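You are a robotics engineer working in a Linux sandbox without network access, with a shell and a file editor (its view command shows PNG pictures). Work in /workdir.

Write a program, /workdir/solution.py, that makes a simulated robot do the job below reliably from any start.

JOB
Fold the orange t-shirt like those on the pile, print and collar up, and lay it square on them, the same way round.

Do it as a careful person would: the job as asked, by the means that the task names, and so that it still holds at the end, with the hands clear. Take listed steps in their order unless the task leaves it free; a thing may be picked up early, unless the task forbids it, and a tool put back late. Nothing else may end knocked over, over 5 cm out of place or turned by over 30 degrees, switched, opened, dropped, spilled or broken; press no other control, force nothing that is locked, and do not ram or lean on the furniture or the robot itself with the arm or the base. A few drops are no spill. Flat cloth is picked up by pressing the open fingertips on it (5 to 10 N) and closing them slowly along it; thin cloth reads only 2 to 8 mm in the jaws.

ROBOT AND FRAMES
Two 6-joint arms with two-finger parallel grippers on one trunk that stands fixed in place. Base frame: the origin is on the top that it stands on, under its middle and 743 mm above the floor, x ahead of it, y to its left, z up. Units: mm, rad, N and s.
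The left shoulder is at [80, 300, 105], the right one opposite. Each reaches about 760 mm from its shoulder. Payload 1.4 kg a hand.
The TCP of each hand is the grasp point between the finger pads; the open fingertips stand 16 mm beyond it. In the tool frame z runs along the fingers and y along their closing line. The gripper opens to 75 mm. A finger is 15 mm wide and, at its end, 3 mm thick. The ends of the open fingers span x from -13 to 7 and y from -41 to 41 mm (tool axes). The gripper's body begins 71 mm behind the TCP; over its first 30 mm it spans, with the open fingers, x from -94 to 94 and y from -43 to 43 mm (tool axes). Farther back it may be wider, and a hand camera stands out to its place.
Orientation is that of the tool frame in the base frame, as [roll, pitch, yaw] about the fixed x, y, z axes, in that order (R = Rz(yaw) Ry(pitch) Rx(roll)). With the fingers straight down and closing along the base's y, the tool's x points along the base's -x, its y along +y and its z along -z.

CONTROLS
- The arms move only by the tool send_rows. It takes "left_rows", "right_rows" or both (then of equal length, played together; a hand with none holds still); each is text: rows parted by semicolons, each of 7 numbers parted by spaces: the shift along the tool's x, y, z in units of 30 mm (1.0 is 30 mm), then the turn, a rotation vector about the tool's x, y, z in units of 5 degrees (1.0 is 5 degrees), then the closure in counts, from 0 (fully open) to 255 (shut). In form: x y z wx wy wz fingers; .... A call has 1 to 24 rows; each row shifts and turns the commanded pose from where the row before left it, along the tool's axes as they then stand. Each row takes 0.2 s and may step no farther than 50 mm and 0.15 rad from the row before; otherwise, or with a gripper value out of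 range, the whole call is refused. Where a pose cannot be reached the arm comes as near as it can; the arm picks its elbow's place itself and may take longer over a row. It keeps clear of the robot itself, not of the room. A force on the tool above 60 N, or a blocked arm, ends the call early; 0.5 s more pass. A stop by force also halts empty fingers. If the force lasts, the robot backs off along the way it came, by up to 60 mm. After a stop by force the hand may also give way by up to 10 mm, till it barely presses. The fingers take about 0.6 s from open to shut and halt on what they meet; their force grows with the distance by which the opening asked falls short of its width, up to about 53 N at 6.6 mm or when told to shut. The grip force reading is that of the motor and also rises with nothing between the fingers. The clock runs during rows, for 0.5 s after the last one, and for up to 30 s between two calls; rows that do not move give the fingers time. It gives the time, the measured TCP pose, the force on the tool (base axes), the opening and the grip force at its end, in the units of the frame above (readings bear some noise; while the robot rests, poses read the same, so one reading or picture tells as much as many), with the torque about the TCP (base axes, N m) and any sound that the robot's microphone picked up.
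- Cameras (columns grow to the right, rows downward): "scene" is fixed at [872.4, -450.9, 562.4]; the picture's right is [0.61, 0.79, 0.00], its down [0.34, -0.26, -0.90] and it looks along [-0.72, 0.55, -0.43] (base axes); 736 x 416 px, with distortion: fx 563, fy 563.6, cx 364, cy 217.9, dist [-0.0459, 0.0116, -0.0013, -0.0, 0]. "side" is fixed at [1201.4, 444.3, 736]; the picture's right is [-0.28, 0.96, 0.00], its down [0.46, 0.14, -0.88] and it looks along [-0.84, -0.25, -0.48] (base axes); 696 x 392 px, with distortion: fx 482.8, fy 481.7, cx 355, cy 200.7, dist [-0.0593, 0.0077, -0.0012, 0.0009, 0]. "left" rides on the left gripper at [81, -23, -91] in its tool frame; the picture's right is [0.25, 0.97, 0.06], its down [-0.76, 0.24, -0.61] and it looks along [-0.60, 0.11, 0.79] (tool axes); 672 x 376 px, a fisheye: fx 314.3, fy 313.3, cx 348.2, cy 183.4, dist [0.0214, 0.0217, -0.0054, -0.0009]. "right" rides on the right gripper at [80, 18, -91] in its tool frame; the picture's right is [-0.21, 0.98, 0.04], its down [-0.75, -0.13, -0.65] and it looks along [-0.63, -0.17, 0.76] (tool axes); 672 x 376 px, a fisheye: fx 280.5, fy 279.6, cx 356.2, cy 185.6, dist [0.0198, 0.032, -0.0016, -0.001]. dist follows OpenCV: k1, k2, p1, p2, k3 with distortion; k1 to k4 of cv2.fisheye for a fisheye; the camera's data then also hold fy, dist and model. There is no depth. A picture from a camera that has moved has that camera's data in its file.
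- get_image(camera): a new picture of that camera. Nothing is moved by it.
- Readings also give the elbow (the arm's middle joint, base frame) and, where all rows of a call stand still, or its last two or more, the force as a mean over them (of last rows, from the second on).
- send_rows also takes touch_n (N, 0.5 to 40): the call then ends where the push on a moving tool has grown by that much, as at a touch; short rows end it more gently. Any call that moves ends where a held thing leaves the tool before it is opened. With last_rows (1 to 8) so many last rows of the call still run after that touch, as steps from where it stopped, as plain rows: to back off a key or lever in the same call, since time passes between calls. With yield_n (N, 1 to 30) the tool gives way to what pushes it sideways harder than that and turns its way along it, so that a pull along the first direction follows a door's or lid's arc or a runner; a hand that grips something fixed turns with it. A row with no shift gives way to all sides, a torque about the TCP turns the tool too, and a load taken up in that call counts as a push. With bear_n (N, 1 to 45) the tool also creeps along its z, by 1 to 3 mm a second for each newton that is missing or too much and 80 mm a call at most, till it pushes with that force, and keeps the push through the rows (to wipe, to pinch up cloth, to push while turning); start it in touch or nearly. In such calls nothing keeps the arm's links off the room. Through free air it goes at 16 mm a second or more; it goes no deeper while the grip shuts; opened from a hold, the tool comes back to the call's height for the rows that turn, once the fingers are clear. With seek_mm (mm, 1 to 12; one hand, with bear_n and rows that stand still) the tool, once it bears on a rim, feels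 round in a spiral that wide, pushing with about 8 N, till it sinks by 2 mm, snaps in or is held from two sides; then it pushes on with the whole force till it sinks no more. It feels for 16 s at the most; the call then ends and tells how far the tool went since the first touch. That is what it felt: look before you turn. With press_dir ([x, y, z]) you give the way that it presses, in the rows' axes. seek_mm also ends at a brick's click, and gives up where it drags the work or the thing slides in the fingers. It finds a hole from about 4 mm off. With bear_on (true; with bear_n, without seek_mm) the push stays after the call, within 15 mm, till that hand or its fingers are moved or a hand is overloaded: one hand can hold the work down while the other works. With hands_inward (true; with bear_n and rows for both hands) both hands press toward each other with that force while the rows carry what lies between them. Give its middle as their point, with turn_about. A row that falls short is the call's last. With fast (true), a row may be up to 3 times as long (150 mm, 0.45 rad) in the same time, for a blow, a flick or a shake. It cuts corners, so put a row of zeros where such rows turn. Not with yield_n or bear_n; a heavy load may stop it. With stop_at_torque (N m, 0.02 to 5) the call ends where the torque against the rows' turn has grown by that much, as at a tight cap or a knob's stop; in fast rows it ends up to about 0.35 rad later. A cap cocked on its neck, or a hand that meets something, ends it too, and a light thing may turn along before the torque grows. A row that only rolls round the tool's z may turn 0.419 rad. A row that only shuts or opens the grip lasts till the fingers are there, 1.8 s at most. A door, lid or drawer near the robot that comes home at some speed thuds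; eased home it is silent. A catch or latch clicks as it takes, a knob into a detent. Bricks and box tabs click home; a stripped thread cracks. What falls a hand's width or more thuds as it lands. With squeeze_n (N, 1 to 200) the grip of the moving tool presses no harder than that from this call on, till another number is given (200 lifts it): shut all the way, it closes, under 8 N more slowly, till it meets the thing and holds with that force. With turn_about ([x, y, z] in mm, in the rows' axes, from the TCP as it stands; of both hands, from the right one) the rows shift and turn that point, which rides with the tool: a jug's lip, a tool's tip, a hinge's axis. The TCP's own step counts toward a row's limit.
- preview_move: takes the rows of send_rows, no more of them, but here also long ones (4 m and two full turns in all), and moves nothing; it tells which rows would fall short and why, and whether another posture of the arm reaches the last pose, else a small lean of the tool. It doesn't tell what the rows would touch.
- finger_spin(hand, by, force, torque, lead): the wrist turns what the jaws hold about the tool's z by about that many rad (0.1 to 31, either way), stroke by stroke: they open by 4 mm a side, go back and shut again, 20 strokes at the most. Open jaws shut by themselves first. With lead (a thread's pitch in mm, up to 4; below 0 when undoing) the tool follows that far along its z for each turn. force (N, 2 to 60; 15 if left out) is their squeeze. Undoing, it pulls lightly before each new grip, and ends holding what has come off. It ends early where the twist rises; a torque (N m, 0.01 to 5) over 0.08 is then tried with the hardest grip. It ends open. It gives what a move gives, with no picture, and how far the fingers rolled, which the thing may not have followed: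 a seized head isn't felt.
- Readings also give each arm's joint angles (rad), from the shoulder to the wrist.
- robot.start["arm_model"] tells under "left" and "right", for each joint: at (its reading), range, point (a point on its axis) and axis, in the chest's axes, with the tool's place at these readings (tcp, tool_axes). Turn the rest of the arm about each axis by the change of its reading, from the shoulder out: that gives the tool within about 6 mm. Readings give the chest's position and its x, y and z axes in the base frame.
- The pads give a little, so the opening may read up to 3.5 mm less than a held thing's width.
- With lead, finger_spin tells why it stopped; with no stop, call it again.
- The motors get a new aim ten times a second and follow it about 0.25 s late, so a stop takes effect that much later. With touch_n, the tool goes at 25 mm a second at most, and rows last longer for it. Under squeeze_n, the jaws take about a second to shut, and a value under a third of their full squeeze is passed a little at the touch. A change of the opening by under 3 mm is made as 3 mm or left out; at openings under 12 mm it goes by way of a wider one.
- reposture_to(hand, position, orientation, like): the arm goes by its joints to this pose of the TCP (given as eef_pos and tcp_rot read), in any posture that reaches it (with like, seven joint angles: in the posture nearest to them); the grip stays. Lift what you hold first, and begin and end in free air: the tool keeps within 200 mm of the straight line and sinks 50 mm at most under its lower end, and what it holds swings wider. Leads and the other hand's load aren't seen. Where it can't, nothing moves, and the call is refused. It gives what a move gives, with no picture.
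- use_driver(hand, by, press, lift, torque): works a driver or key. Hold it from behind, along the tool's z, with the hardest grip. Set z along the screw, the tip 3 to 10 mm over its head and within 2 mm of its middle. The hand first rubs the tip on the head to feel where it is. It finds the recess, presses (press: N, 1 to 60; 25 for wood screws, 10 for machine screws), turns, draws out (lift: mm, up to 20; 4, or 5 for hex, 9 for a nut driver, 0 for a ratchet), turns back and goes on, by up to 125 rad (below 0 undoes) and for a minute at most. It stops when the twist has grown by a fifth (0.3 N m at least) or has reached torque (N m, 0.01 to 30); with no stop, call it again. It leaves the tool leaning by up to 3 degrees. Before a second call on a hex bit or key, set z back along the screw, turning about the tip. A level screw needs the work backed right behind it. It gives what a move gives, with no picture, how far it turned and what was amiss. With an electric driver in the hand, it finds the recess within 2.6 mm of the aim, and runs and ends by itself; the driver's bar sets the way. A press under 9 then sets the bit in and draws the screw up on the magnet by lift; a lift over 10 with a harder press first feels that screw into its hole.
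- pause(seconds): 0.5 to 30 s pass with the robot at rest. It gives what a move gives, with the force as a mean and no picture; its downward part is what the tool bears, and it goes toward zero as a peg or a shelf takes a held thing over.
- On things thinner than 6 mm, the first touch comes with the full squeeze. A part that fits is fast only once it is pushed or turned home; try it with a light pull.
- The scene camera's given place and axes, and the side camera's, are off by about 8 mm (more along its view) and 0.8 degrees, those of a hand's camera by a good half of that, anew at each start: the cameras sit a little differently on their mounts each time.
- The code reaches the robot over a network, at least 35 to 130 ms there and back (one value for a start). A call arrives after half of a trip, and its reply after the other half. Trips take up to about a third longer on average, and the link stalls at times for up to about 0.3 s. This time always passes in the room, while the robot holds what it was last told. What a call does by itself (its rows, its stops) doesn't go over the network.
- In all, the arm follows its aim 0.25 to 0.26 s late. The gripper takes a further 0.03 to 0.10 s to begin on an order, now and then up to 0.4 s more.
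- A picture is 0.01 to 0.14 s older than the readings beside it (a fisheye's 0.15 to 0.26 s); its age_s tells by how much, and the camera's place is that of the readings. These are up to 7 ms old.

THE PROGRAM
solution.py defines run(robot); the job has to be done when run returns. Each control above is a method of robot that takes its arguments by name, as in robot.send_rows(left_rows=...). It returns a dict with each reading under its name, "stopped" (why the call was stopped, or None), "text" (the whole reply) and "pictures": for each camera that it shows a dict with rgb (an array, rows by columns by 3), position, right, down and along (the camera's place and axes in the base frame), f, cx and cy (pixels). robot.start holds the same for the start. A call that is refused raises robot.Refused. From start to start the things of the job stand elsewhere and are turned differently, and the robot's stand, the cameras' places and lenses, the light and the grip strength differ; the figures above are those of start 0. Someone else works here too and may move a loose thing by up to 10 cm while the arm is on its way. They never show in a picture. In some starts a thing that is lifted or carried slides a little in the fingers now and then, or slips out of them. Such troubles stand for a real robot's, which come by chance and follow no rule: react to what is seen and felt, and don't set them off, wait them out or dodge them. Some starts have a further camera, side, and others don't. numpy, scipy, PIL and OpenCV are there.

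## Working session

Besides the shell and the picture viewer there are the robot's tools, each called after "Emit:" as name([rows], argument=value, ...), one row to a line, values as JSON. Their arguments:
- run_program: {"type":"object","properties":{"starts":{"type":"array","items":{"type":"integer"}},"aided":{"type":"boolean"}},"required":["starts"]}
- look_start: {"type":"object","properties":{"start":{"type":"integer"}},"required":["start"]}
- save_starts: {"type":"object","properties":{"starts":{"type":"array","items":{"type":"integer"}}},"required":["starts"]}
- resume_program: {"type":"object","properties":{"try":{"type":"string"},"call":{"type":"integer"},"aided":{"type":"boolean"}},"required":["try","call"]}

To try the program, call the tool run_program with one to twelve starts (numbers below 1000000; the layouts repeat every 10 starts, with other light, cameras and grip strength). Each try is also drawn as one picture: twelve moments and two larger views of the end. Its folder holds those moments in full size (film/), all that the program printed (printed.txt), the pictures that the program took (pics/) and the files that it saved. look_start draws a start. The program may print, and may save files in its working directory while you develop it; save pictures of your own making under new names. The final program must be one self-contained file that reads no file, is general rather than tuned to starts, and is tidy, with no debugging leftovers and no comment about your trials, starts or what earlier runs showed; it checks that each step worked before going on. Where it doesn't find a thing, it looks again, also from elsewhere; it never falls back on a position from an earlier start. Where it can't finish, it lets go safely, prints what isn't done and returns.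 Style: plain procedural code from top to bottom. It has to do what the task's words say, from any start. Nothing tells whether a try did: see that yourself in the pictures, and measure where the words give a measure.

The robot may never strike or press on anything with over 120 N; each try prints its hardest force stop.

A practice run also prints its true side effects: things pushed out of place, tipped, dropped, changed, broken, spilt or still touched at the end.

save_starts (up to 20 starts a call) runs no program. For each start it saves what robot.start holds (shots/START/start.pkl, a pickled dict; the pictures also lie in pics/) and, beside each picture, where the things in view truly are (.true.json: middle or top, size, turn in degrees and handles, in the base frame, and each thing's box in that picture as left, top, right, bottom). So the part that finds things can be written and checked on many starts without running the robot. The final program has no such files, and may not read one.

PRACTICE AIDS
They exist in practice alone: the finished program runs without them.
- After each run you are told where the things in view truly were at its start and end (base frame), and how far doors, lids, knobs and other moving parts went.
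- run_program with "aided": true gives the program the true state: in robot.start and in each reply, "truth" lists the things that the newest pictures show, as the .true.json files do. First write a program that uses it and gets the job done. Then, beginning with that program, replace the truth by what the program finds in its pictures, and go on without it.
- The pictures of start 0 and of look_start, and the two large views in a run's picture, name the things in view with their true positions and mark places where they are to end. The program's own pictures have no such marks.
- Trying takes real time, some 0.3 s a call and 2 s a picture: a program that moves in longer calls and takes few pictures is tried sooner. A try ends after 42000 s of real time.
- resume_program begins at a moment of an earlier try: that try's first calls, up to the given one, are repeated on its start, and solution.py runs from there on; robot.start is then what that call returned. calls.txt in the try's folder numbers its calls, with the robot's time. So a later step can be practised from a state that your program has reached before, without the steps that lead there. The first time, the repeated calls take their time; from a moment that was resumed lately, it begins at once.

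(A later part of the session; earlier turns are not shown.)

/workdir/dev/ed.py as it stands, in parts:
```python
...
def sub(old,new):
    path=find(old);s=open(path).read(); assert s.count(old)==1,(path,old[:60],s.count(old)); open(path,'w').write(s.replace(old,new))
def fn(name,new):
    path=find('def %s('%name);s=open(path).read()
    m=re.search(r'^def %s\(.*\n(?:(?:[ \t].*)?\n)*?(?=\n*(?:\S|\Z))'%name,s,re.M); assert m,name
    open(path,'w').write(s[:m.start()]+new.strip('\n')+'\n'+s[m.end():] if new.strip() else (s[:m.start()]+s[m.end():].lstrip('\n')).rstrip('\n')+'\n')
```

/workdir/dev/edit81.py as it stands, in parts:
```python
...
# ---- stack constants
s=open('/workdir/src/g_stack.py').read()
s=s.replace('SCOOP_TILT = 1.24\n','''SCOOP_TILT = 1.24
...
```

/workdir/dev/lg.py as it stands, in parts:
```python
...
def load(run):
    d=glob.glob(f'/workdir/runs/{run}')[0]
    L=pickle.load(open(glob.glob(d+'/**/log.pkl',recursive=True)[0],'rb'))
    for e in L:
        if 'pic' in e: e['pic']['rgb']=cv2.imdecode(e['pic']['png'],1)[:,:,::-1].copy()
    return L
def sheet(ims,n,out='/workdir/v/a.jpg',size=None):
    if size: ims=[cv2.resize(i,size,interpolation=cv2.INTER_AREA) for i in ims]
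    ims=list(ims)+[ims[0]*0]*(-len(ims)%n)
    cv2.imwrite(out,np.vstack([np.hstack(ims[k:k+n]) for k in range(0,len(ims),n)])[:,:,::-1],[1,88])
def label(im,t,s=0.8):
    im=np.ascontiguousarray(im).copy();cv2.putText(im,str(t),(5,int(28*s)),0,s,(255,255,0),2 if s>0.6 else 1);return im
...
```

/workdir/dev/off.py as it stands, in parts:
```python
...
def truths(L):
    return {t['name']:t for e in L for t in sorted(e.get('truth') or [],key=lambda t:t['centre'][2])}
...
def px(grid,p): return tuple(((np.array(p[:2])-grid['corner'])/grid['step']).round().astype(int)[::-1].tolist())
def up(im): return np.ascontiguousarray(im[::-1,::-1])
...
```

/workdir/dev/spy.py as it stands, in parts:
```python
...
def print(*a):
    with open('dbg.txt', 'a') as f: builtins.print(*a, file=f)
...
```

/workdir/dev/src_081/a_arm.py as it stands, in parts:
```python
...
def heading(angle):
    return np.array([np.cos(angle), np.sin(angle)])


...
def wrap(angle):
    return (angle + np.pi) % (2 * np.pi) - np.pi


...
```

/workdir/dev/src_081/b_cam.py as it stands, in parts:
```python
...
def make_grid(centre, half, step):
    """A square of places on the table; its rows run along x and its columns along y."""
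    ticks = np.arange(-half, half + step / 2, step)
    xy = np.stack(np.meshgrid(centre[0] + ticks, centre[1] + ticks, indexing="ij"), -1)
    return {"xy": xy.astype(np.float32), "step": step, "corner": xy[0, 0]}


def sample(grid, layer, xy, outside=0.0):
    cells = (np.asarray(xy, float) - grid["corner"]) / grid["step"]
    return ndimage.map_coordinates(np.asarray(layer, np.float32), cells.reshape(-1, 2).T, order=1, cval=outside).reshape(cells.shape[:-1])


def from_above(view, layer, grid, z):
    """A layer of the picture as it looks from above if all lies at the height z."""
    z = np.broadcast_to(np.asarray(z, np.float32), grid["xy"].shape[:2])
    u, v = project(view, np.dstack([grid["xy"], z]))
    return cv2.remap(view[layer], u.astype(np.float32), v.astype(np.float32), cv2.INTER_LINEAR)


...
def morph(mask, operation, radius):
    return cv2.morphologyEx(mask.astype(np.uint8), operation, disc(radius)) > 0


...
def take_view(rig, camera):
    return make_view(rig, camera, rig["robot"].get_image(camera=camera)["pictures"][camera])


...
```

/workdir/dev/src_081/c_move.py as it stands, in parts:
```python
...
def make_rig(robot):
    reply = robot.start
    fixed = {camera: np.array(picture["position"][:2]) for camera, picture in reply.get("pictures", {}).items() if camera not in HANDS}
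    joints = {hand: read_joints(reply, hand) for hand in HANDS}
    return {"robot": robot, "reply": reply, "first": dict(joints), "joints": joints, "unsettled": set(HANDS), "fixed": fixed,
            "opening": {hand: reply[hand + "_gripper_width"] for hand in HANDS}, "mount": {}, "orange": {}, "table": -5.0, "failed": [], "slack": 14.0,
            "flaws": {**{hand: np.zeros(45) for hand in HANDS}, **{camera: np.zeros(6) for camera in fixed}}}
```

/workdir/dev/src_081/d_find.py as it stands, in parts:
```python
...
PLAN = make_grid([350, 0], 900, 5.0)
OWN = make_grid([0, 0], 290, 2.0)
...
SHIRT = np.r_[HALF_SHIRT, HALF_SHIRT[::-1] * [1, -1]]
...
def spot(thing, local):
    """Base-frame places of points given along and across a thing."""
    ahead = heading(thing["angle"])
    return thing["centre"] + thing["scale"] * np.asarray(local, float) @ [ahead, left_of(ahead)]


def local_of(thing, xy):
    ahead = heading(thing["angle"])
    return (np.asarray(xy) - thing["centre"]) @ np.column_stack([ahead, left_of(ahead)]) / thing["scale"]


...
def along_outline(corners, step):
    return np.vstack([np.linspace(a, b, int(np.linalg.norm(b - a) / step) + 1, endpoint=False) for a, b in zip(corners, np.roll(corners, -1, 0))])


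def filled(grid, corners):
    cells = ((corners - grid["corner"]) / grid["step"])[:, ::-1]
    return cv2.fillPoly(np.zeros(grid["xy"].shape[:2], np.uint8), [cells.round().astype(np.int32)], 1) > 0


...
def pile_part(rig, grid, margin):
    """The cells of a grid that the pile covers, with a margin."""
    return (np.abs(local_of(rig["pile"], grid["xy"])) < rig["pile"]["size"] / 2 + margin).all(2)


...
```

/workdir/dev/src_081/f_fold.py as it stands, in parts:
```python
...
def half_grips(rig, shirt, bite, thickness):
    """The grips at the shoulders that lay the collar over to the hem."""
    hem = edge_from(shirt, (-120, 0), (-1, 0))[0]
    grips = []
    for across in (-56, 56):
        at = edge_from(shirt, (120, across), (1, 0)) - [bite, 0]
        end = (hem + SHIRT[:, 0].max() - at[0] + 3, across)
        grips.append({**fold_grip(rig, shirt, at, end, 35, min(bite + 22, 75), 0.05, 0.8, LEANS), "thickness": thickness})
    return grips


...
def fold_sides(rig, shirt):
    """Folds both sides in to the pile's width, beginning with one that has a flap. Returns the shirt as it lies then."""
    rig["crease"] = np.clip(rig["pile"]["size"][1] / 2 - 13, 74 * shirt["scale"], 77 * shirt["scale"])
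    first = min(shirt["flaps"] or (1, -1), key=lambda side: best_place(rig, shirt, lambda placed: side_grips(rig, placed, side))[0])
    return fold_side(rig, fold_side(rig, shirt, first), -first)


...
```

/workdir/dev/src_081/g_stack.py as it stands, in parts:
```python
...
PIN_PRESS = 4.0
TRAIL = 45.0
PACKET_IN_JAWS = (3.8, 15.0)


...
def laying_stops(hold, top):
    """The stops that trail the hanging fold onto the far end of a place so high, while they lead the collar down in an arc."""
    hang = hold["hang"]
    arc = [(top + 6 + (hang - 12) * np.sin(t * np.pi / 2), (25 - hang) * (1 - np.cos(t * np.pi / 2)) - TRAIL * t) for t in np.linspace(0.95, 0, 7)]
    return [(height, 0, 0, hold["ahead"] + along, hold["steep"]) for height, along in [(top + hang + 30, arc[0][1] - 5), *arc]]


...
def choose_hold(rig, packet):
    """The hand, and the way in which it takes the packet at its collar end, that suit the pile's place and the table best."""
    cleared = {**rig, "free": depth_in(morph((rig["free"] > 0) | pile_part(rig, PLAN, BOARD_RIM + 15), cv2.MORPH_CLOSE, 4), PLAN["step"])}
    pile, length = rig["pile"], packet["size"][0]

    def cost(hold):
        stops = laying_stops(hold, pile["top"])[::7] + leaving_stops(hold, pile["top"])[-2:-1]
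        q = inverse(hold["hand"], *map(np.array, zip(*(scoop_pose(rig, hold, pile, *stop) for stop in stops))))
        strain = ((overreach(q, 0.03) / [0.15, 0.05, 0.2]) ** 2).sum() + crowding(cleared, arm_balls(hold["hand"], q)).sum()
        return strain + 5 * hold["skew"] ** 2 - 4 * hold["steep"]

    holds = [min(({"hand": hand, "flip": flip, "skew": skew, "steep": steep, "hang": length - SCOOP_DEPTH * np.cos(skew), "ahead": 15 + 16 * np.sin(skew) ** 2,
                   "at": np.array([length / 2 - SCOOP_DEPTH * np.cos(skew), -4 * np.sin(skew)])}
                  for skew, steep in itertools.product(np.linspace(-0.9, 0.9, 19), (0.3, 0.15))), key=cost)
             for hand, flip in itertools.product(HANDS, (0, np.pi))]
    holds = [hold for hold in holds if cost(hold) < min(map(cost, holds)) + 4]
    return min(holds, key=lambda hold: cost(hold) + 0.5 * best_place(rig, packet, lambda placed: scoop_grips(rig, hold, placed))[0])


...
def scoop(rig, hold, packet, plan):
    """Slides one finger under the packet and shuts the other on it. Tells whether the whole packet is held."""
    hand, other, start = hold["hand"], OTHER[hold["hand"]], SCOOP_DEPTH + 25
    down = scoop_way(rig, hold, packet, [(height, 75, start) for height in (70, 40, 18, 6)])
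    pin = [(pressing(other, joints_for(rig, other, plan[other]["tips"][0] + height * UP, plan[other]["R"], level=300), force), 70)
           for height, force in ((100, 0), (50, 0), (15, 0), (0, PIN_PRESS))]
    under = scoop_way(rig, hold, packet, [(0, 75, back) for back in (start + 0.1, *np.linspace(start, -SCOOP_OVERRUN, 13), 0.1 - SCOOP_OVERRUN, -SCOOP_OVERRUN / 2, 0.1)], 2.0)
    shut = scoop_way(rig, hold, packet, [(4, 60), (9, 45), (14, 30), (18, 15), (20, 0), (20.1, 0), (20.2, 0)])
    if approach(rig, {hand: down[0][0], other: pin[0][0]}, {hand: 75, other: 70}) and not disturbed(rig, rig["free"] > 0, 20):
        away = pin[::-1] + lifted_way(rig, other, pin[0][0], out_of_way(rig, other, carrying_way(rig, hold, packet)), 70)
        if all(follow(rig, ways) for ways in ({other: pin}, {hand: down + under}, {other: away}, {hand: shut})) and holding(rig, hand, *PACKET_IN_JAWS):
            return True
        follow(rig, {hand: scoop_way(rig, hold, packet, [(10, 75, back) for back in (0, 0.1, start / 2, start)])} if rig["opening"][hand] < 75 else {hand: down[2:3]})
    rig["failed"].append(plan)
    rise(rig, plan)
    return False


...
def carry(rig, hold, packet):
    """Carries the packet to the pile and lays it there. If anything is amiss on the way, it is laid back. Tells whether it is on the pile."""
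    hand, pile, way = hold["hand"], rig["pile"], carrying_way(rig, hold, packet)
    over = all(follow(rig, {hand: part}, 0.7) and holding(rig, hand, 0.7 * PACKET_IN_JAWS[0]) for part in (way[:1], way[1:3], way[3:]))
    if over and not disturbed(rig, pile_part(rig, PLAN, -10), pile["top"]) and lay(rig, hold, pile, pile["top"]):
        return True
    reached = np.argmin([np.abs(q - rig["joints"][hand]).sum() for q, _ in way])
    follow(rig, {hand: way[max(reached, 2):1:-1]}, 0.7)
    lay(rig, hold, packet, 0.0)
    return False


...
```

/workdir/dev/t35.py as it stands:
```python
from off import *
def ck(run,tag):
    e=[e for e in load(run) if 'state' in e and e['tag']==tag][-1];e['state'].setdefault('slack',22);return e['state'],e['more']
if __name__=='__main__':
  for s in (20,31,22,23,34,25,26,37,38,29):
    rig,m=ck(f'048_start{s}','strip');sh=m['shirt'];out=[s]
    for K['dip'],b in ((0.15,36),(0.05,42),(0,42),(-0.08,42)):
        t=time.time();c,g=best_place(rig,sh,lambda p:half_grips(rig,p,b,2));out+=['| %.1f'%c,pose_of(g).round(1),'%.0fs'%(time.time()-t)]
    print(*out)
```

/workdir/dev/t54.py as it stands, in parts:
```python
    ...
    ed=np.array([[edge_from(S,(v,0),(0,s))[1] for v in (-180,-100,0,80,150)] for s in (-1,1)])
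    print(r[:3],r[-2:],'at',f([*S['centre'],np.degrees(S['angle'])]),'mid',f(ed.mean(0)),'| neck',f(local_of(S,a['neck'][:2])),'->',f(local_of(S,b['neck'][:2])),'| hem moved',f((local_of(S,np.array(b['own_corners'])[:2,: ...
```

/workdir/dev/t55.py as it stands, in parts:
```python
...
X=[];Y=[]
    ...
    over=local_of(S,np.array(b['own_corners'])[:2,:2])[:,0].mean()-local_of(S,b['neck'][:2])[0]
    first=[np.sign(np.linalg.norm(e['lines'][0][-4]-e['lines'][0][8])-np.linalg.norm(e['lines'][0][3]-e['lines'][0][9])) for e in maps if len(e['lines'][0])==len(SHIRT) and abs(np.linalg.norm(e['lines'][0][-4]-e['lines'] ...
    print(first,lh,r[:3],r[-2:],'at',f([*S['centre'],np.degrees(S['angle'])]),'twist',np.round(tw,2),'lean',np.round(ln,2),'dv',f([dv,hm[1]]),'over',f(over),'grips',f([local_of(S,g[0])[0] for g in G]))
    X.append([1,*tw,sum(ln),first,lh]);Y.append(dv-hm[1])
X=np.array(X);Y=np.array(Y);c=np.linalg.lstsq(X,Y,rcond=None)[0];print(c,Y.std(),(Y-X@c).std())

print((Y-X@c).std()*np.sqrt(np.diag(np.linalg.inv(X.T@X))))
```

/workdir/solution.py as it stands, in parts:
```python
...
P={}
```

View /workdir/v/a.jpg

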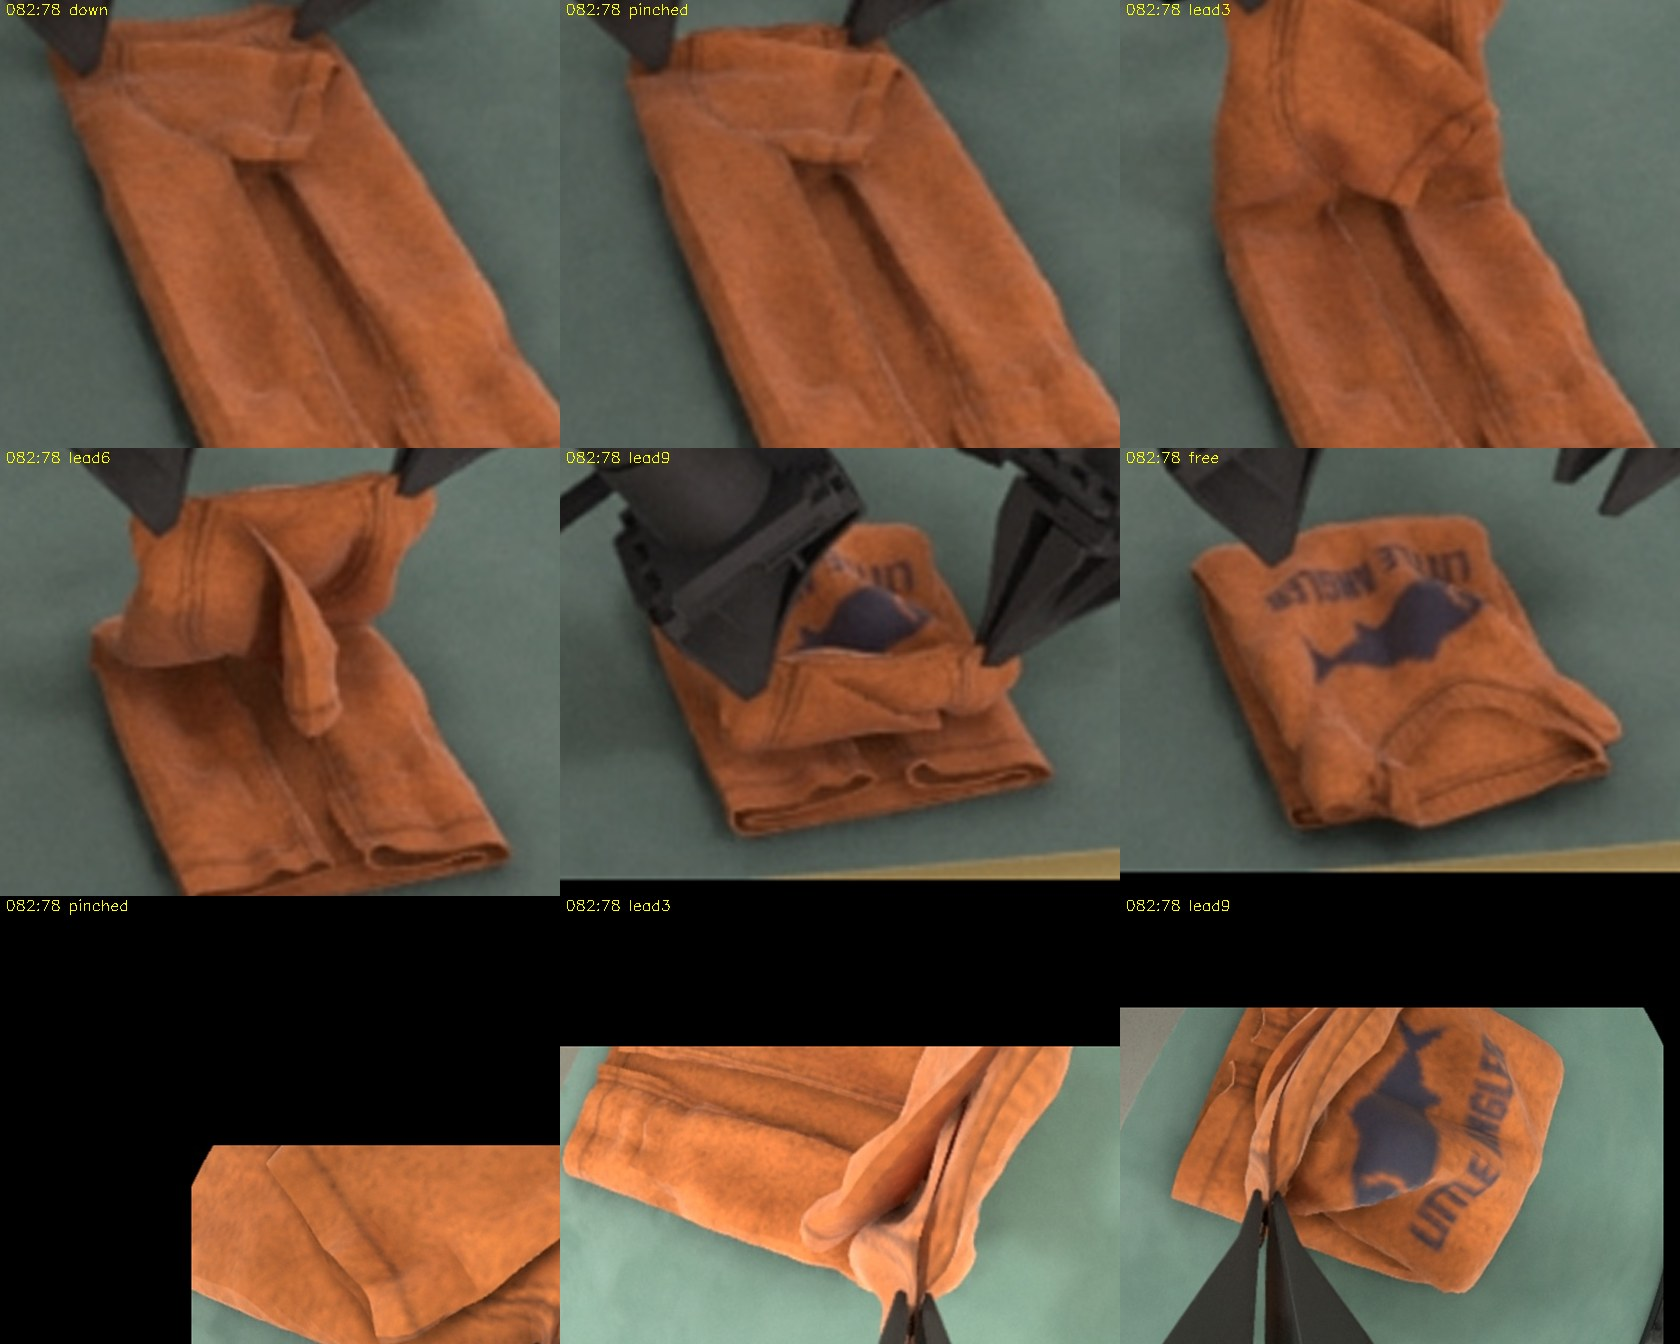

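```bash
cd /workdir/dev; python - <<'EOF'
s=open('t55.py').read()
s=s.replace("    print(r[:3]","    first=[np.sign(np.linalg.norm(e['lines'][0][-4]-e['lines'][0][8])-np.linalg.norm(e['lines'][0][3]-e['lines'][0][9])) for e in maps if len(e['lines'][0])==len(SHIRT) and abs(np.linalg.norm(e['lines'][0][-4]-e['lines'][0][8])-np.linalg.norm(e['lines'][0][3]-e['lines'][0][9]))>30][0];lh=1 if (line.index(\"'left'\")<line.index(\"'right'\"))==(G[1][0] is A[0]) else -1\n    print(first,lh,r[:3]")
s=s.replace("X.append([1,*tw,*ln])","X.append([1,*tw,sum(ln),first,lh])")
s+="\nprint((Y-X@c).std()*np.sqrt(np.diag(np.linalg.inv(X.T@X))))"
open('t55.py','w').write(s)
EOF
python t55.py 081 069 060 048 | awk '{print}' | cut -c1-110 | tail -14; grep -n "^TIP\|^TCP\|STIFFNESS =" ../src/a_arm.py
```

```text
-1.0 1 060 47 at  333   79  -14 twist [-0. -0.] lean [ 0.39 -0.57] dv    0   -3 over   29 grips  152  148
-1.0 1 060 48 at  318  151  -25 twist [-0.25  0.25] lean [ 0.54 -0.55] dv    2    4 over   24 grips  147  143
-1.0 -1 060 49 at  340  101  151 twist [0.25 0.25] lean [ 0.38 -0.55] dv   -2    6 over   20 grips  149  146
-1.0 -1 048 20 at  331   59 -141 twist [ 0.01 -0.25] lean [ 0.56 -0.38] dv  -17   -2 over   19 grips  153  161
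1.0 -1 048 31 at  353  -39 -149 twist [-0.26 -0.  ] lean [ 0.55 -0.57] dv    0    2 over   18 grips  153  159
1.0 1 048 22 at  277   85  -39 twist [0.   0.25] lean [ 0.39 -0.38] dv   -9   -3 over   21 grips  143  141
-1.0 -1 048 23 at  371  138  165 twist [-0.   -0.25] lean [ 0.39 -0.55] dv    4    0 over   22 grips  152  143
1.0 -1 048 35 at  336   11 -147 twist [-0.25 -0.  ] lean [ 0.55 -0.56] dv    0    5 over   27 grips  162  152
1.0 -1 048 25 at  350  135  154 twist [ 0.26 -0.  ] lean [ 0.38 -0.56] dv   -4   -2 over   18 grips  138  140
-1.0 -1 048 36 at  358   -7  149 twist [-0. -0.] lean [ 0.38 -0.57] dv   -2   -5 over   10 grips  148  153
-1.0 -1 048 26 at  344  -26  149 twist [0. 0.] lean [ 0.39 -0.56] dv    4    0 over    7 grips  147  148
-1.0 1 048 37 at  309   55  -28 twist [-0.    0.25] lean [ 0.39 -0.55] dv   -8    2 over   13 grips  152  146
[ -5.75 -23.56   7.89 -14.78  -0.7   -1.43] 6.890385744009116 5.939298613562059
[1.07 6.95 6.47 5.81 0.91 1.2 ]
23:TCP = np.array([44.0, 0.0, 166.2])
24:TIP = np.array([-2.0, 0.0, 16.0])
27:STIFFNESS = np.array([80.0, 80.0, 80.0, 10.0, 10.0, 10.0]) * 1000
```

```bash
cd /workdir/dev; cat > t56.py <<'EOF'
from t35 import *
# pile as measured against the truth, and the laid shirt's offset
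for run in sys.argv[1:]:
  for d in sorted(glob.glob(f'/workdir/runs/{run}_*'),key=lambda s:s[-1]):
    L=pickle.load(open(d+'/log.pkl','rb'));i=[k for k,e in enumerate(L) if 'state' in e and e['tag']=='scoop']
    if not i: continue
    e=L[i[-1]];P=e['state']['pile'];pk=e['more']['packet'];T=truths(L[:i[-1]]);p=T['folded club t-shirt'];o=T['orange club t-shirt'];o2=truths(L)['orange club t-shirt']
    f=lambda x:' '.join('%4d'%round(v) for v in np.ravel(x));a=np.radians(T['shirt board']['yaw']+90)
    print(d[-11:],'true pile in seen',f(local_of(P,p['centre'][:2])),f(np.degrees(wrap(2*(a-P['angle']))/2)),'size',f(P['size']),'| true packet in seen',f(local_of(pk,o['centre'][:2])),'| laid in seen',f(local_of(P,o2['centre'][:2])),'| top',f([P['top']+e['state']['table']-p['top_z']]))
EOF
python t56.py 081 069
```

```text
081_start70 true pile in seen    0    3   -1 size  202  188 | true packet in seen   -5    4 | laid in seen  -69  414 | top    4
081_start80 true pile in seen    2   -2    0 size  201  183 | true packet in seen   -5   -7 | laid in seen    3    0 | top    1
081_start71 true pile in seen    0    2   -1 size  198  180 | true packet in seen   -5    0 | laid in seen   -8    6 | top   -3
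081_start72 true pile in seen    5    3    0 size  198  175 | true packet in seen   -8    4 | laid in seen   -7    5 | top   -2
081_start73 true pile in seen   10   -1    1 size  195  172 | true packet in seen   -5   12 | laid in seen    3   11 | top    7
081_start74 true pile in seen   -5   -5   -1 size  199  184 | true packet in seen  -16    6 | laid in seen   -3   -1 | top    2
081_start75 true pile in seen   -3    4    0 size  201  180 | true packet in seen   -5   -3 | laid in seen  -19    9 | top   -2
081_start76 true pile in seen    7    6    1 size  204  184 | true packet in seen   -6    0 | laid in seen    2   10 | top    4
081_start86 true pile in seen    7    7   -1 size  202  180 | true packet in seen   -7    2 | laid in seen   -4    8 | top    2
081_start77 true pile in seen   -4    5    0 size  200  178 | true packet in seen   -7    2 | laid in seen    2    4 | top   -1
081_start78 true pile in seen   -3    2    1 size  199  175 | true packet in seen   -6    0 | laid in seen  -13    9 | top    1
081_start79 true pile in seen   -2    5    0 size  203  181 | true packet in seen   -5    3 | laid in seen  -15    6 | top    1
069_start50 true pile in seen    0    2   -1 size  201  186 | true packet in seen   -6   -2 | laid in seen  -17    4 | top    3
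069_start60 true pile in seen   -5   -3   -1 size  199  180 | true packet in seen  -12   -9 | laid in seen  -19    3 | top   -1
069_start51 true pile in seen    0    3    0 size  201  179 | true packet in seen   -4    1 | laid in seen   -8    3 | top   -2
069_start52 true pile in seen    6    1   -1 size  201  177 | true packet in seen   -7    0 | laid in seen    5  -13 | top   -3
069_start53 true pile in seen   10   -1    0 size  194  172 | true packet in seen   -3   10 | laid in seen    9    5 | top   10
069_start54 true pile in seen    3    2   -3 size  208  187 | true packet in seen  -14    2 | laid in seen  -14   -4 | top    1
069_start55 true pile in seen   -3    5   -1 size  201  179 | true packet in seen   -3    1 | laid in seen  -38   44 | top   -3
069_start65 true pile in seen   -3    7   -1 size  197  179 | true packet in seen  -10   -1 | laid in seen  -34    6 | top   -2
069_start66 true pile in seen    4    7   -1 size  198  178 | true packet in seen   -7   -1 | laid in seen    3   11 | top    0
069_start57 true pile in seen   -4    4   -1 size  197  177 | true packet in seen   -8    3 | laid in seen  -11    2 | top    1
069_start58 true pile in seen   -2    2    0 size  197  175 | true packet in seen   -8   -2 | laid in seen  -12    9 | top   -2
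069_start59 true pile in seen   -1    6    0 size  201  183 | true packet in seen   -7    1 | laid in seen  -12    6 | top    1
```

```bash
cd /workdir/dev; cat t51.py; python t51.py 081 069 060; python ev.py 081 p | sed 's/.*| pile//' | head -12
```

```text
from t35 import *
import re,subprocess
for run in sys.argv[1:]:
  ev={l.split()[0]:l for l in subprocess.run(['python','ev.py',run],capture_output=True,text=True).stdout.strip('\n').split('\n')}
  for s,l in ev.items():
    if 'not laid' in l: continue
    L=load(f'{run}_start{s}');S={e['tag']:e for e in L if 'state' in e};rig=S['strip']['state'];sh=S['strip']['more']['shirt'];pk=S['scoop']['more']['packet']
    v=np.arange(-60,61.);ch=[]
    for u in (-20,-70,-130):
        h=np.mean([sample(OWN,sh['height'],np.c_[np.full(len(v),u+d),v]) for d in (-8,0,8)],0);ch.append(int((h<(h.min()+np.median(np.r_[h[:25],h[-25:]]))/2).sum()))
    c=[[int(x) for x in p.split()] for p in re.search(r'corners (.*?) \|',l)[1].split(',')]
    print(s,'scale %.2f'%sh['scale'],'pile',rig['pile']['size'].round(),S['scoop']['state']['pile']['size'].round(),'crease %.0f'%rig['crease'],'strip',[int(edge_from(sh,(u,0),(0,1))[1]-edge_from(sh,(u,0),(0,-1))[1]) for u in (-170,-20,120)],'channel',ch,'packet',pk['size'].round(),'skew',l.split()[3],'laid end',c[3][1]-c[0][1],'top',re.search(r'z \d+ (\d+)',l)[1])
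80 scale 0.99 pile [195. 176.] [201. 183.] crease 75 strip [153, 161, 167] channel [26, 19, 23] packet [192. 164.] skew 0.6 laid end 158 top 34
71 scale 1.01 pile [193. 178.] [198. 180.] crease 76 strip [145, 161, 165] channel [18, 14, 24] packet [193. 162.] skew 0.0 laid end 157 top 38
72 scale 1.00 pile [195. 173.] [198. 175.] crease 74 strip [143, 153, 155] channel [34, 28, 42] packet [189. 152.] skew 0.1 laid end 146 top 39
73 scale 1.00 pile [194. 171.] [195. 172.] crease 74 strip [153, 153, 151] channel [42, 8, 42] packet [198. 156.] skew 0.1 laid end 147 top 34
74 scale 1.01 pile [202. 177.] [199. 184.] crease 76 strip [149, 163, 161] channel [22, 15, 18] packet [193. 162.] skew 0.8 laid end 156 top 30
75 scale 1.01 pile [200. 180.] [201. 180.] crease 77 strip [149, 163, 169] channel [25, 20, 29] packet [197. 168.] skew -0.1 laid end 153 top 34
76 scale 1.00 pile [204. 185.] [204. 184.] crease 77 strip [159, 161, 157] channel [23, 26, 34] packet [193. 163.] skew 0.7 laid end 148 top 41
86 scale 1.00 pile [206. 184.] [202. 180.] crease 77 strip [155, 161, 167] channel [28, 24, 26] packet [189. 160.] skew 0.7 laid end 154 top 36
77 scale 1.00 pile [192. 177.] [200. 178.] crease 75 strip [153, 161, 161] channel [25, 22, 21] packet [191. 158.] skew 0.8 laid end 155 top 34
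78 scale 1.00 pile [197. 173.] [199. 175.] crease 74 strip [153, 155, 157] channel [32, 11, 28] packet [196. 156.] skew 0.0 laid end 147 top 38
79 scale 0.99 pile [201. 180.] [203. 181.] crease 76 strip [151, 159, 163] channel [16, 18, 14] packet [193. 158.] skew 0.2 laid end 161 top 33
50 scale 0.99 pile [199. 181.] [201. 186.] crease 81 strip [159, 167, 163] channel [38, 34, 32] packet [189. 165.] skew 0.6 laid end 154 top 38
60 scale 1.00 pile [195. 178.] [199. 180.] crease 80 strip [159, 177, 173] channel [54, 42, 35] packet [195. 181.] skew 0.6 laid end 137 top 51
51 scale 1.00 pile [197. 179.] [201. 179.] crease 81 strip [159, 165, 167] channel [31, 28, 38] packet [192. 164.] skew 0.1 laid end 145 top 37
52 scale 1.01 pile [199. 173.] [201. 177.] crease 77 strip [145, 155, 155] channel [30, 33, 12] packet [204. 154.] skew 0.0 laid end 133 top 35
53 scale 0.99 pile [194. 173.] [194. 172.] crease 77 strip [149, 159, 165] channel [20, 13, 16] packet [196. 161.] skew 0.1 laid end 162 top 39
54 scale 1.01 pile [207. 183.] [208. 187.] crease 83 strip [167, 173, 175] channel [47, 47, 50] packet [197. 176.] skew 0.7 laid end 130 top 59
55 scale 1.00 pile [199. 176.] [201. 179.] crease 79 strip [171, 169, 169] channel [37, 38, 43] packet [195. 174.] skew 0.4 laid end 115 top 34
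65 scale 1.00 pile [196. 176.] [197. 179.] crease 79 strip [153, 169, 181] channel [34, 25, 30] packet [197. 173.] skew -0.1 laid end 154 top 38
66 scale 1.00 pile [198. 178.] [198. 178.] crease 80 strip [157, 173, 175] channel [40, 39, 55] packet [186. 170.] skew 0.7 laid end 169 top 49
57 scale 1.00 pile [202. 181.] [197. 177.] crease 81 strip [163, 167, 163] channel [33, 33, 39] packet [197. 167.] skew 0.8 laid end 161 top 37
58 scale 1.00 pile [193. 171.] [197. 175.] crease 76 strip [153, 161, 163] channel [24, 26, 35] packet [186. 164.] skew 0.1 laid end 149 top 37
59 scale 1.00 pile [199. 177.] [201. 183.] crease 80 strip [153, 165, 167] channel [27, 27, 28] packet [195. 162.] skew 0.2 laid end 154 top 34
30 scale 0.99 pile [195. 179.] [198. 182.] crease 80 strip [165, 173, 173] channel [46, 49, 37] packet [189. 171.] skew 0.6 laid end 143 top 44
40 scale 0.99 pile [197. 179.] [200. 183.] crease 81 strip [171, 175, 169] channel [71, 61, 44] packet [191. 169.] skew 0.6 laid end 129 top 64
41 scale 1.00 pile [192. 175.] [199. 180.] crease 78 strip [155, 165, 167] channel [38, 29, 26] packet [194. 164.] skew 0.0 laid end 165 top 35
43 scale 0.99 pile [195. 171.] [201. 175.] crease 77 strip [155, 163, 161] channel [46, 39, 39] packet [191. 161.] skew 0.1 laid end 143 top 41
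44 scale 1.01 pile [201. 180.] [206. 180.] crease 81 strip [167, 175, 177] channel [48, 45, 46] packet [199. 172.] skew 0.7 laid end 167 top 40
45 scale 1.00 pile [198. 176.] [199. 177.] crease 79 strip [163, 173, 167] channel [33, 37, 40] packet [197. 163.] skew -0.1 laid end 165 top 39
46 scale 1.00 pile [195. 178.] [205. 198.] crease 80 strip [137, 177, 177] channel [54, 56, 57] packet [192. 173.] skew 0.7 laid end 138 top 47
56 scale 1.00 pile [197. 177.] [198. 178.] crease 79 strip [127, 171, 169] channel [37, 53, 53] packet [201. 172.] skew 0.7 laid end 160 top 42
47 scale 1.00 pile [192. 174.] [199. 178.] crease 78 strip [159, 165, 169] channel [32, 24, 28] packet [202. 168.] skew 0.8 laid end 161 top 33
48 scale 1.00 pile [196. 173.] [199. 176.] crease 78 strip [157, 159, 159] channel [18, 21, 27] packet [200. 160.] skew 0.0 laid end 160 top 34
49 scale 1.00 pile [201. 178.] [205. 183.] crease 80 strip [165, 171, 169] channel [38, 34, 38] packet [198. 169.] skew 0.2 laid end 161 top 35
70 not laid ['the folded shirt is not on the pile.']
 -96 -69, 77 -84, 72 84, -102 61
 -99 -67, 75 -86, 73 82, -99 64
 -100 -66, 76 -87, 74 82, -101 64
 -99 -65, 75 -87, 75 81, -99 65
 -98 -67, 75 -87, 74 82, -100 63
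 -99 -67, 75 -86, 99 56, -100 64
 -98 -66, 76 -86, 99 57, -100 62
 -98 -67, 76 -84, 99 57, -101 62
 -99 -68, 78 -85, 99 59, -102 62
 -100 -64, 74 -86, 73 80, -99 65
 -100 -66, 75 -86, 74 82, -100 65
```

```bash
cd /workdir/dev; cat > edit82.py <<'EOF'
from ed import *
fn('disturbed','''
def disturbed(rig, part, height, carrying=False):
    """Whether the fixed cameras show that cloth of about this height has been moved since, in a part of the plan.

    While a hand carries cloth, only the cloth that has gone counts, and none that has come.
    """
    changes = []
    for before in rig["watched"]:
        views = before, take_view(rig, before["camera"])
        cloth, bare = ([from_above(view, layer, PLAN, rig["table"] + height) > 0.9 for view in views] for layer in ("cloth", "bare"))
        changed = cloth[0] & bare[1] if carrying else cloth[0] & bare[1] | bare[0] & cloth[1]
        changes.append(morph(changed & part, cv2.MORPH_OPEN, 1).sum() * PLAN["step"] ** 2)
    alarm = max(changes, default=0) > 3000 + 1500 * rig["alarms"]
    rig["alarms"] += alarm
    return alarm
''')
sub('"failed": [], "slack": 14.0,','"failed": [], "slack": 14.0, "alarms": 0,')
sub('pile_part(rig, PLAN, -10), pile["top"])','pile_part(rig, PLAN, 0), pile["top"], carrying=True)')
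sub('at[0] + 3, across)','at[0] + 9, across + 5)')
sub('np.clip(rig["pile"]["size"][1] / 2 - 13, 74 * shirt["scale"], 77 * shirt["scale"])','np.clip(76.5 * shirt["scale"], *(rig["pile"]["size"][1] / 2 - np.array([20, 7])))')
s=open('/workdir/src/g_stack.py').read()
s=s.replace(' "ahead": 15 + 16 * np.sin(skew) ** 2,','').replace('hold["ahead"]','OVERSHOOT').replace('TRAIL = 45.0\n','TRAIL = 45.0\nOVERSHOOT = 17.0\n')
open('/workdir/src/g_stack.py','w').write(s)
EOF
python edit82.py; cat > t57.py <<'EOF'
from t35 import *
# first maps of the shirts near their missing parts: colour and height
ims=[];hs=[]
for r in sys.argv[1].split(','):
    L=load(r.replace(':','_start'));i=[k for k,e in enumerate(L) if 'state' in e and e['tag']=='flat'][0];sh=L[i]['more']['shirt'];m=[e for e in L[:i] if 'map' in e][-1]['map']
    miss=morph(filled(OWN,sh['outline'])&~sh['cloth'],cv2.MORPH_OPEN,4);c=OWN['xy'][miss].mean(0)*0.8
    g=make_grid(c,130,260/379);rgb=cv2.imdecode(m['rgb'],1);xy=spot(sh,g['xy'])
    im=np.dstack([sample(m,rgb[...,k],xy) for k in range(3)]);im=np.clip((im-im.mean())*1.5+130,0,255).astype('u1');h=cv2.applyColorMap(np.clip(sample(m,m['height'],xy)*9,0,255).astype('u1'),cv2.COLORMAP_TURBO)[...,::-1].copy()
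    for x in (im,h):
        for p in along_outline(SHIRT,8): cv2.circle(x,px(g,p),1,(255,255,255),-1)
        for t in sh['flaps'].values(): cv2.circle(x,px(g,t[0]),3,(0,0,0),-1)
    ims.append(label(up(im),r,.5));hs.append(up(h))
sheet(ims[:5]+hs[:5]+ims[5:]+hs[5:],5)
EOF
python t57.py 081:70,081:75,081:76,081:73,081:79,069:60,069:55,069:66,069:53,069:59
```

```text
(no output)
```

View /workdir/v/a.jpg

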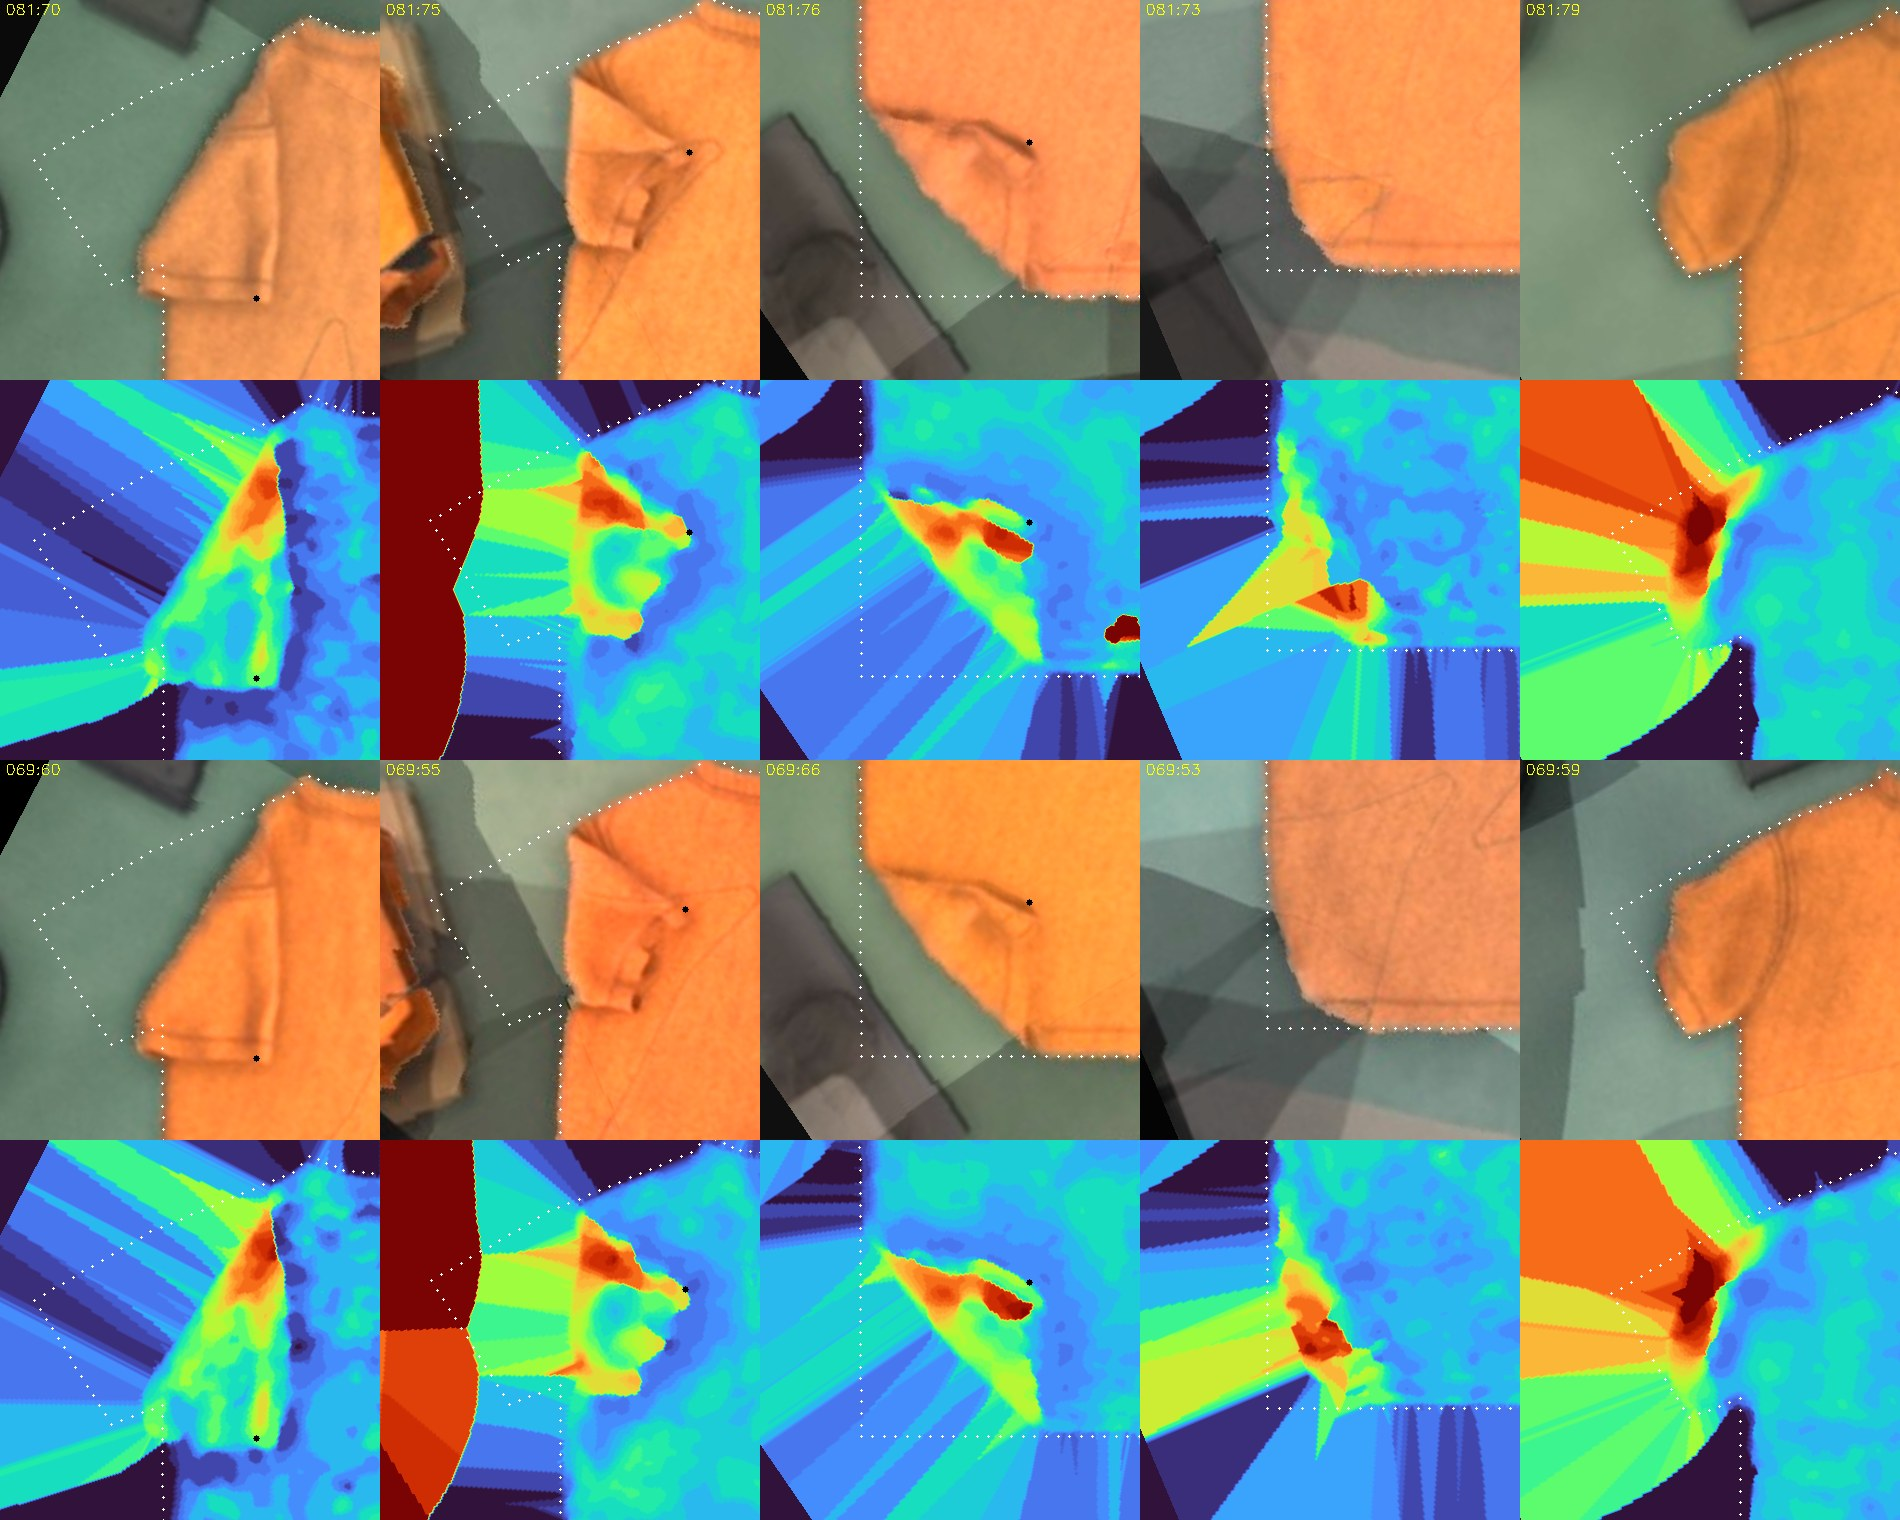

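```bash
cd /workdir/dev; cat t50.py; cat > t58.py <<'EOF'
from t35 import *
# the layouts in the frame of the table (from the free map's longest edge)
for s in range(70,80):
    L=pickle.load(open(f'/workdir/runs/081_start{s}/log.pkl','rb'));i=[k for k,e in enumerate(L) if 'state' in e and e['tag']=='flat'][0];rig=[e for e in L if 'state' in e][-1]['state'];sh=L[i]['more']['shirt'];T=truths(L[:i])
    m=ndimage.binary_fill_holes(morph(rig['top']|pile_part(rig,PLAN,20),cv2.MORPH_CLOSE,10));e=(m^morph(m,cv2.MORPH_ERODE,1)).astype('u1')
    P=rig['pile'];pts=PLAN['xy'][e>0];best=max(((np.histogram(pts@heading(a),np.arange(300,1000,8))[0].max(),a) for a in P['angle']-np.pi/2+np.radians(np.arange(-40,41))))
    a=best[1];h,b=np.histogram(pts@heading(a),np.arange(300,1000,8));d=b[h.argmax()];F={'centre':np.zeros(2),'angle':a,'scale':1}
    f=lambda x:' '.join('%5d'%round(v) for v in np.ravel(x))
    print(s,'yaw',f(np.degrees(wrap(a))),'edge',d,'pile',f([*local_of(F,P['centre']),np.degrees(wrap(P['angle']-a))]),'basket',f(local_of(F,T['shirt basket']['centre'][:2])),'shirt',f([*local_of(F,sh['centre']),np.degrees(wrap(sh['angle']-a))]))
EOF
python t58.py
```

```text
from t35 import *
for s,hand,flip in ((54,'right',0),(60,'left',0),(66,'right',0),(57,'right',0),(51,'left',0),(52,'left',np.pi),(53,'left',0),(65,'left',0),(58,'left',0),(59,'left',0)):
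    rig,more=ck('069_start%d'%s,'scoop')[:2];packet=more['packet'] if 'packet' in more else more
    cleared = {**rig, "free": depth_in(morph((rig["free"] > 0) | pile_part(rig, PLAN, BOARD_RIM + 15), cv2.MORPH_CLOSE, 4), PLAN["step"])}
    pile, length = rig["pile"], packet["size"][0]
    print(s,'natural skew %.2f dist %d'%(wrap(angle_of(BASE[hand]-pile['centre'])-pile['angle']),np.linalg.norm(BASE[hand]-pile['centre'])))
    for steep in (0.15,0.3,0.5,0.7):
        row=[]
        for skew in np.arange(-0.9,1.5,0.2):
            hold={"hand": hand, "flip": flip, "skew": skew, "steep": steep, "hang": length - K["depth"] * np.cos(skew),"at": np.array([length / 2 - K["depth"] * np.cos(skew), -K["aside"] * np.sin(skew)])}
            stops = laying_stops(hold, pile["top"])[::7] + leaving_stops(hold, pile["top"])[-2:-1]
            q = inverse(hold["hand"], *map(np.array, zip(*(scoop_pose(rig, hold, pile, *stop) for stop in stops))))
            row.append('%3d/%-3d'%tuple(np.minimum([((overreach(q, 0.03) / [0.15, 0.05, 0.2]) ** 2).sum(), crowding(cleared, arm_balls(hold["hand"], q)).sum()],99)))
        print('  %.2f'%steep,*row)
print('      ',*['%4.1f   '%v for v in np.arange(-0.9,1.5,0.2)])
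70 yaw    32 edge 820 pile   676  -181    72 basket   674   109 shirt   309   -80    85
71 yaw    92 edge 740 pile   563  -448    83 basket   611  -140 shirt   234  -317   -97
72 yaw    45 edge 780 pile   605  -264   103 basket   618    53 shirt   267  -145   -89
73 yaw    55 edge 828 pile   673  -276   109 basket   667    26 shirt   323  -181   102
74 yaw     5 edge 820 pile   651  -191   117 basket   682   109 shirt   315   -90    93
75 yaw    78 edge 724 pile   555  -392    95 basket   594  -127 shirt   221  -268  -101
76 yaw   -36 edge 892 pile   779  -113    93 basket   781   184 shirt   395   -15    91
77 yaw   -10 edge 844 pile   627  -184    86 basket   707    85 shirt   340   -80    99
78 yaw    58 edge 836 pile   662  -277   112 basket   689    37 shirt   326  -180    88
79 yaw    86 edge 756 pile   653  -472    89 basket   686  -170 shirt   283  -309    73
```

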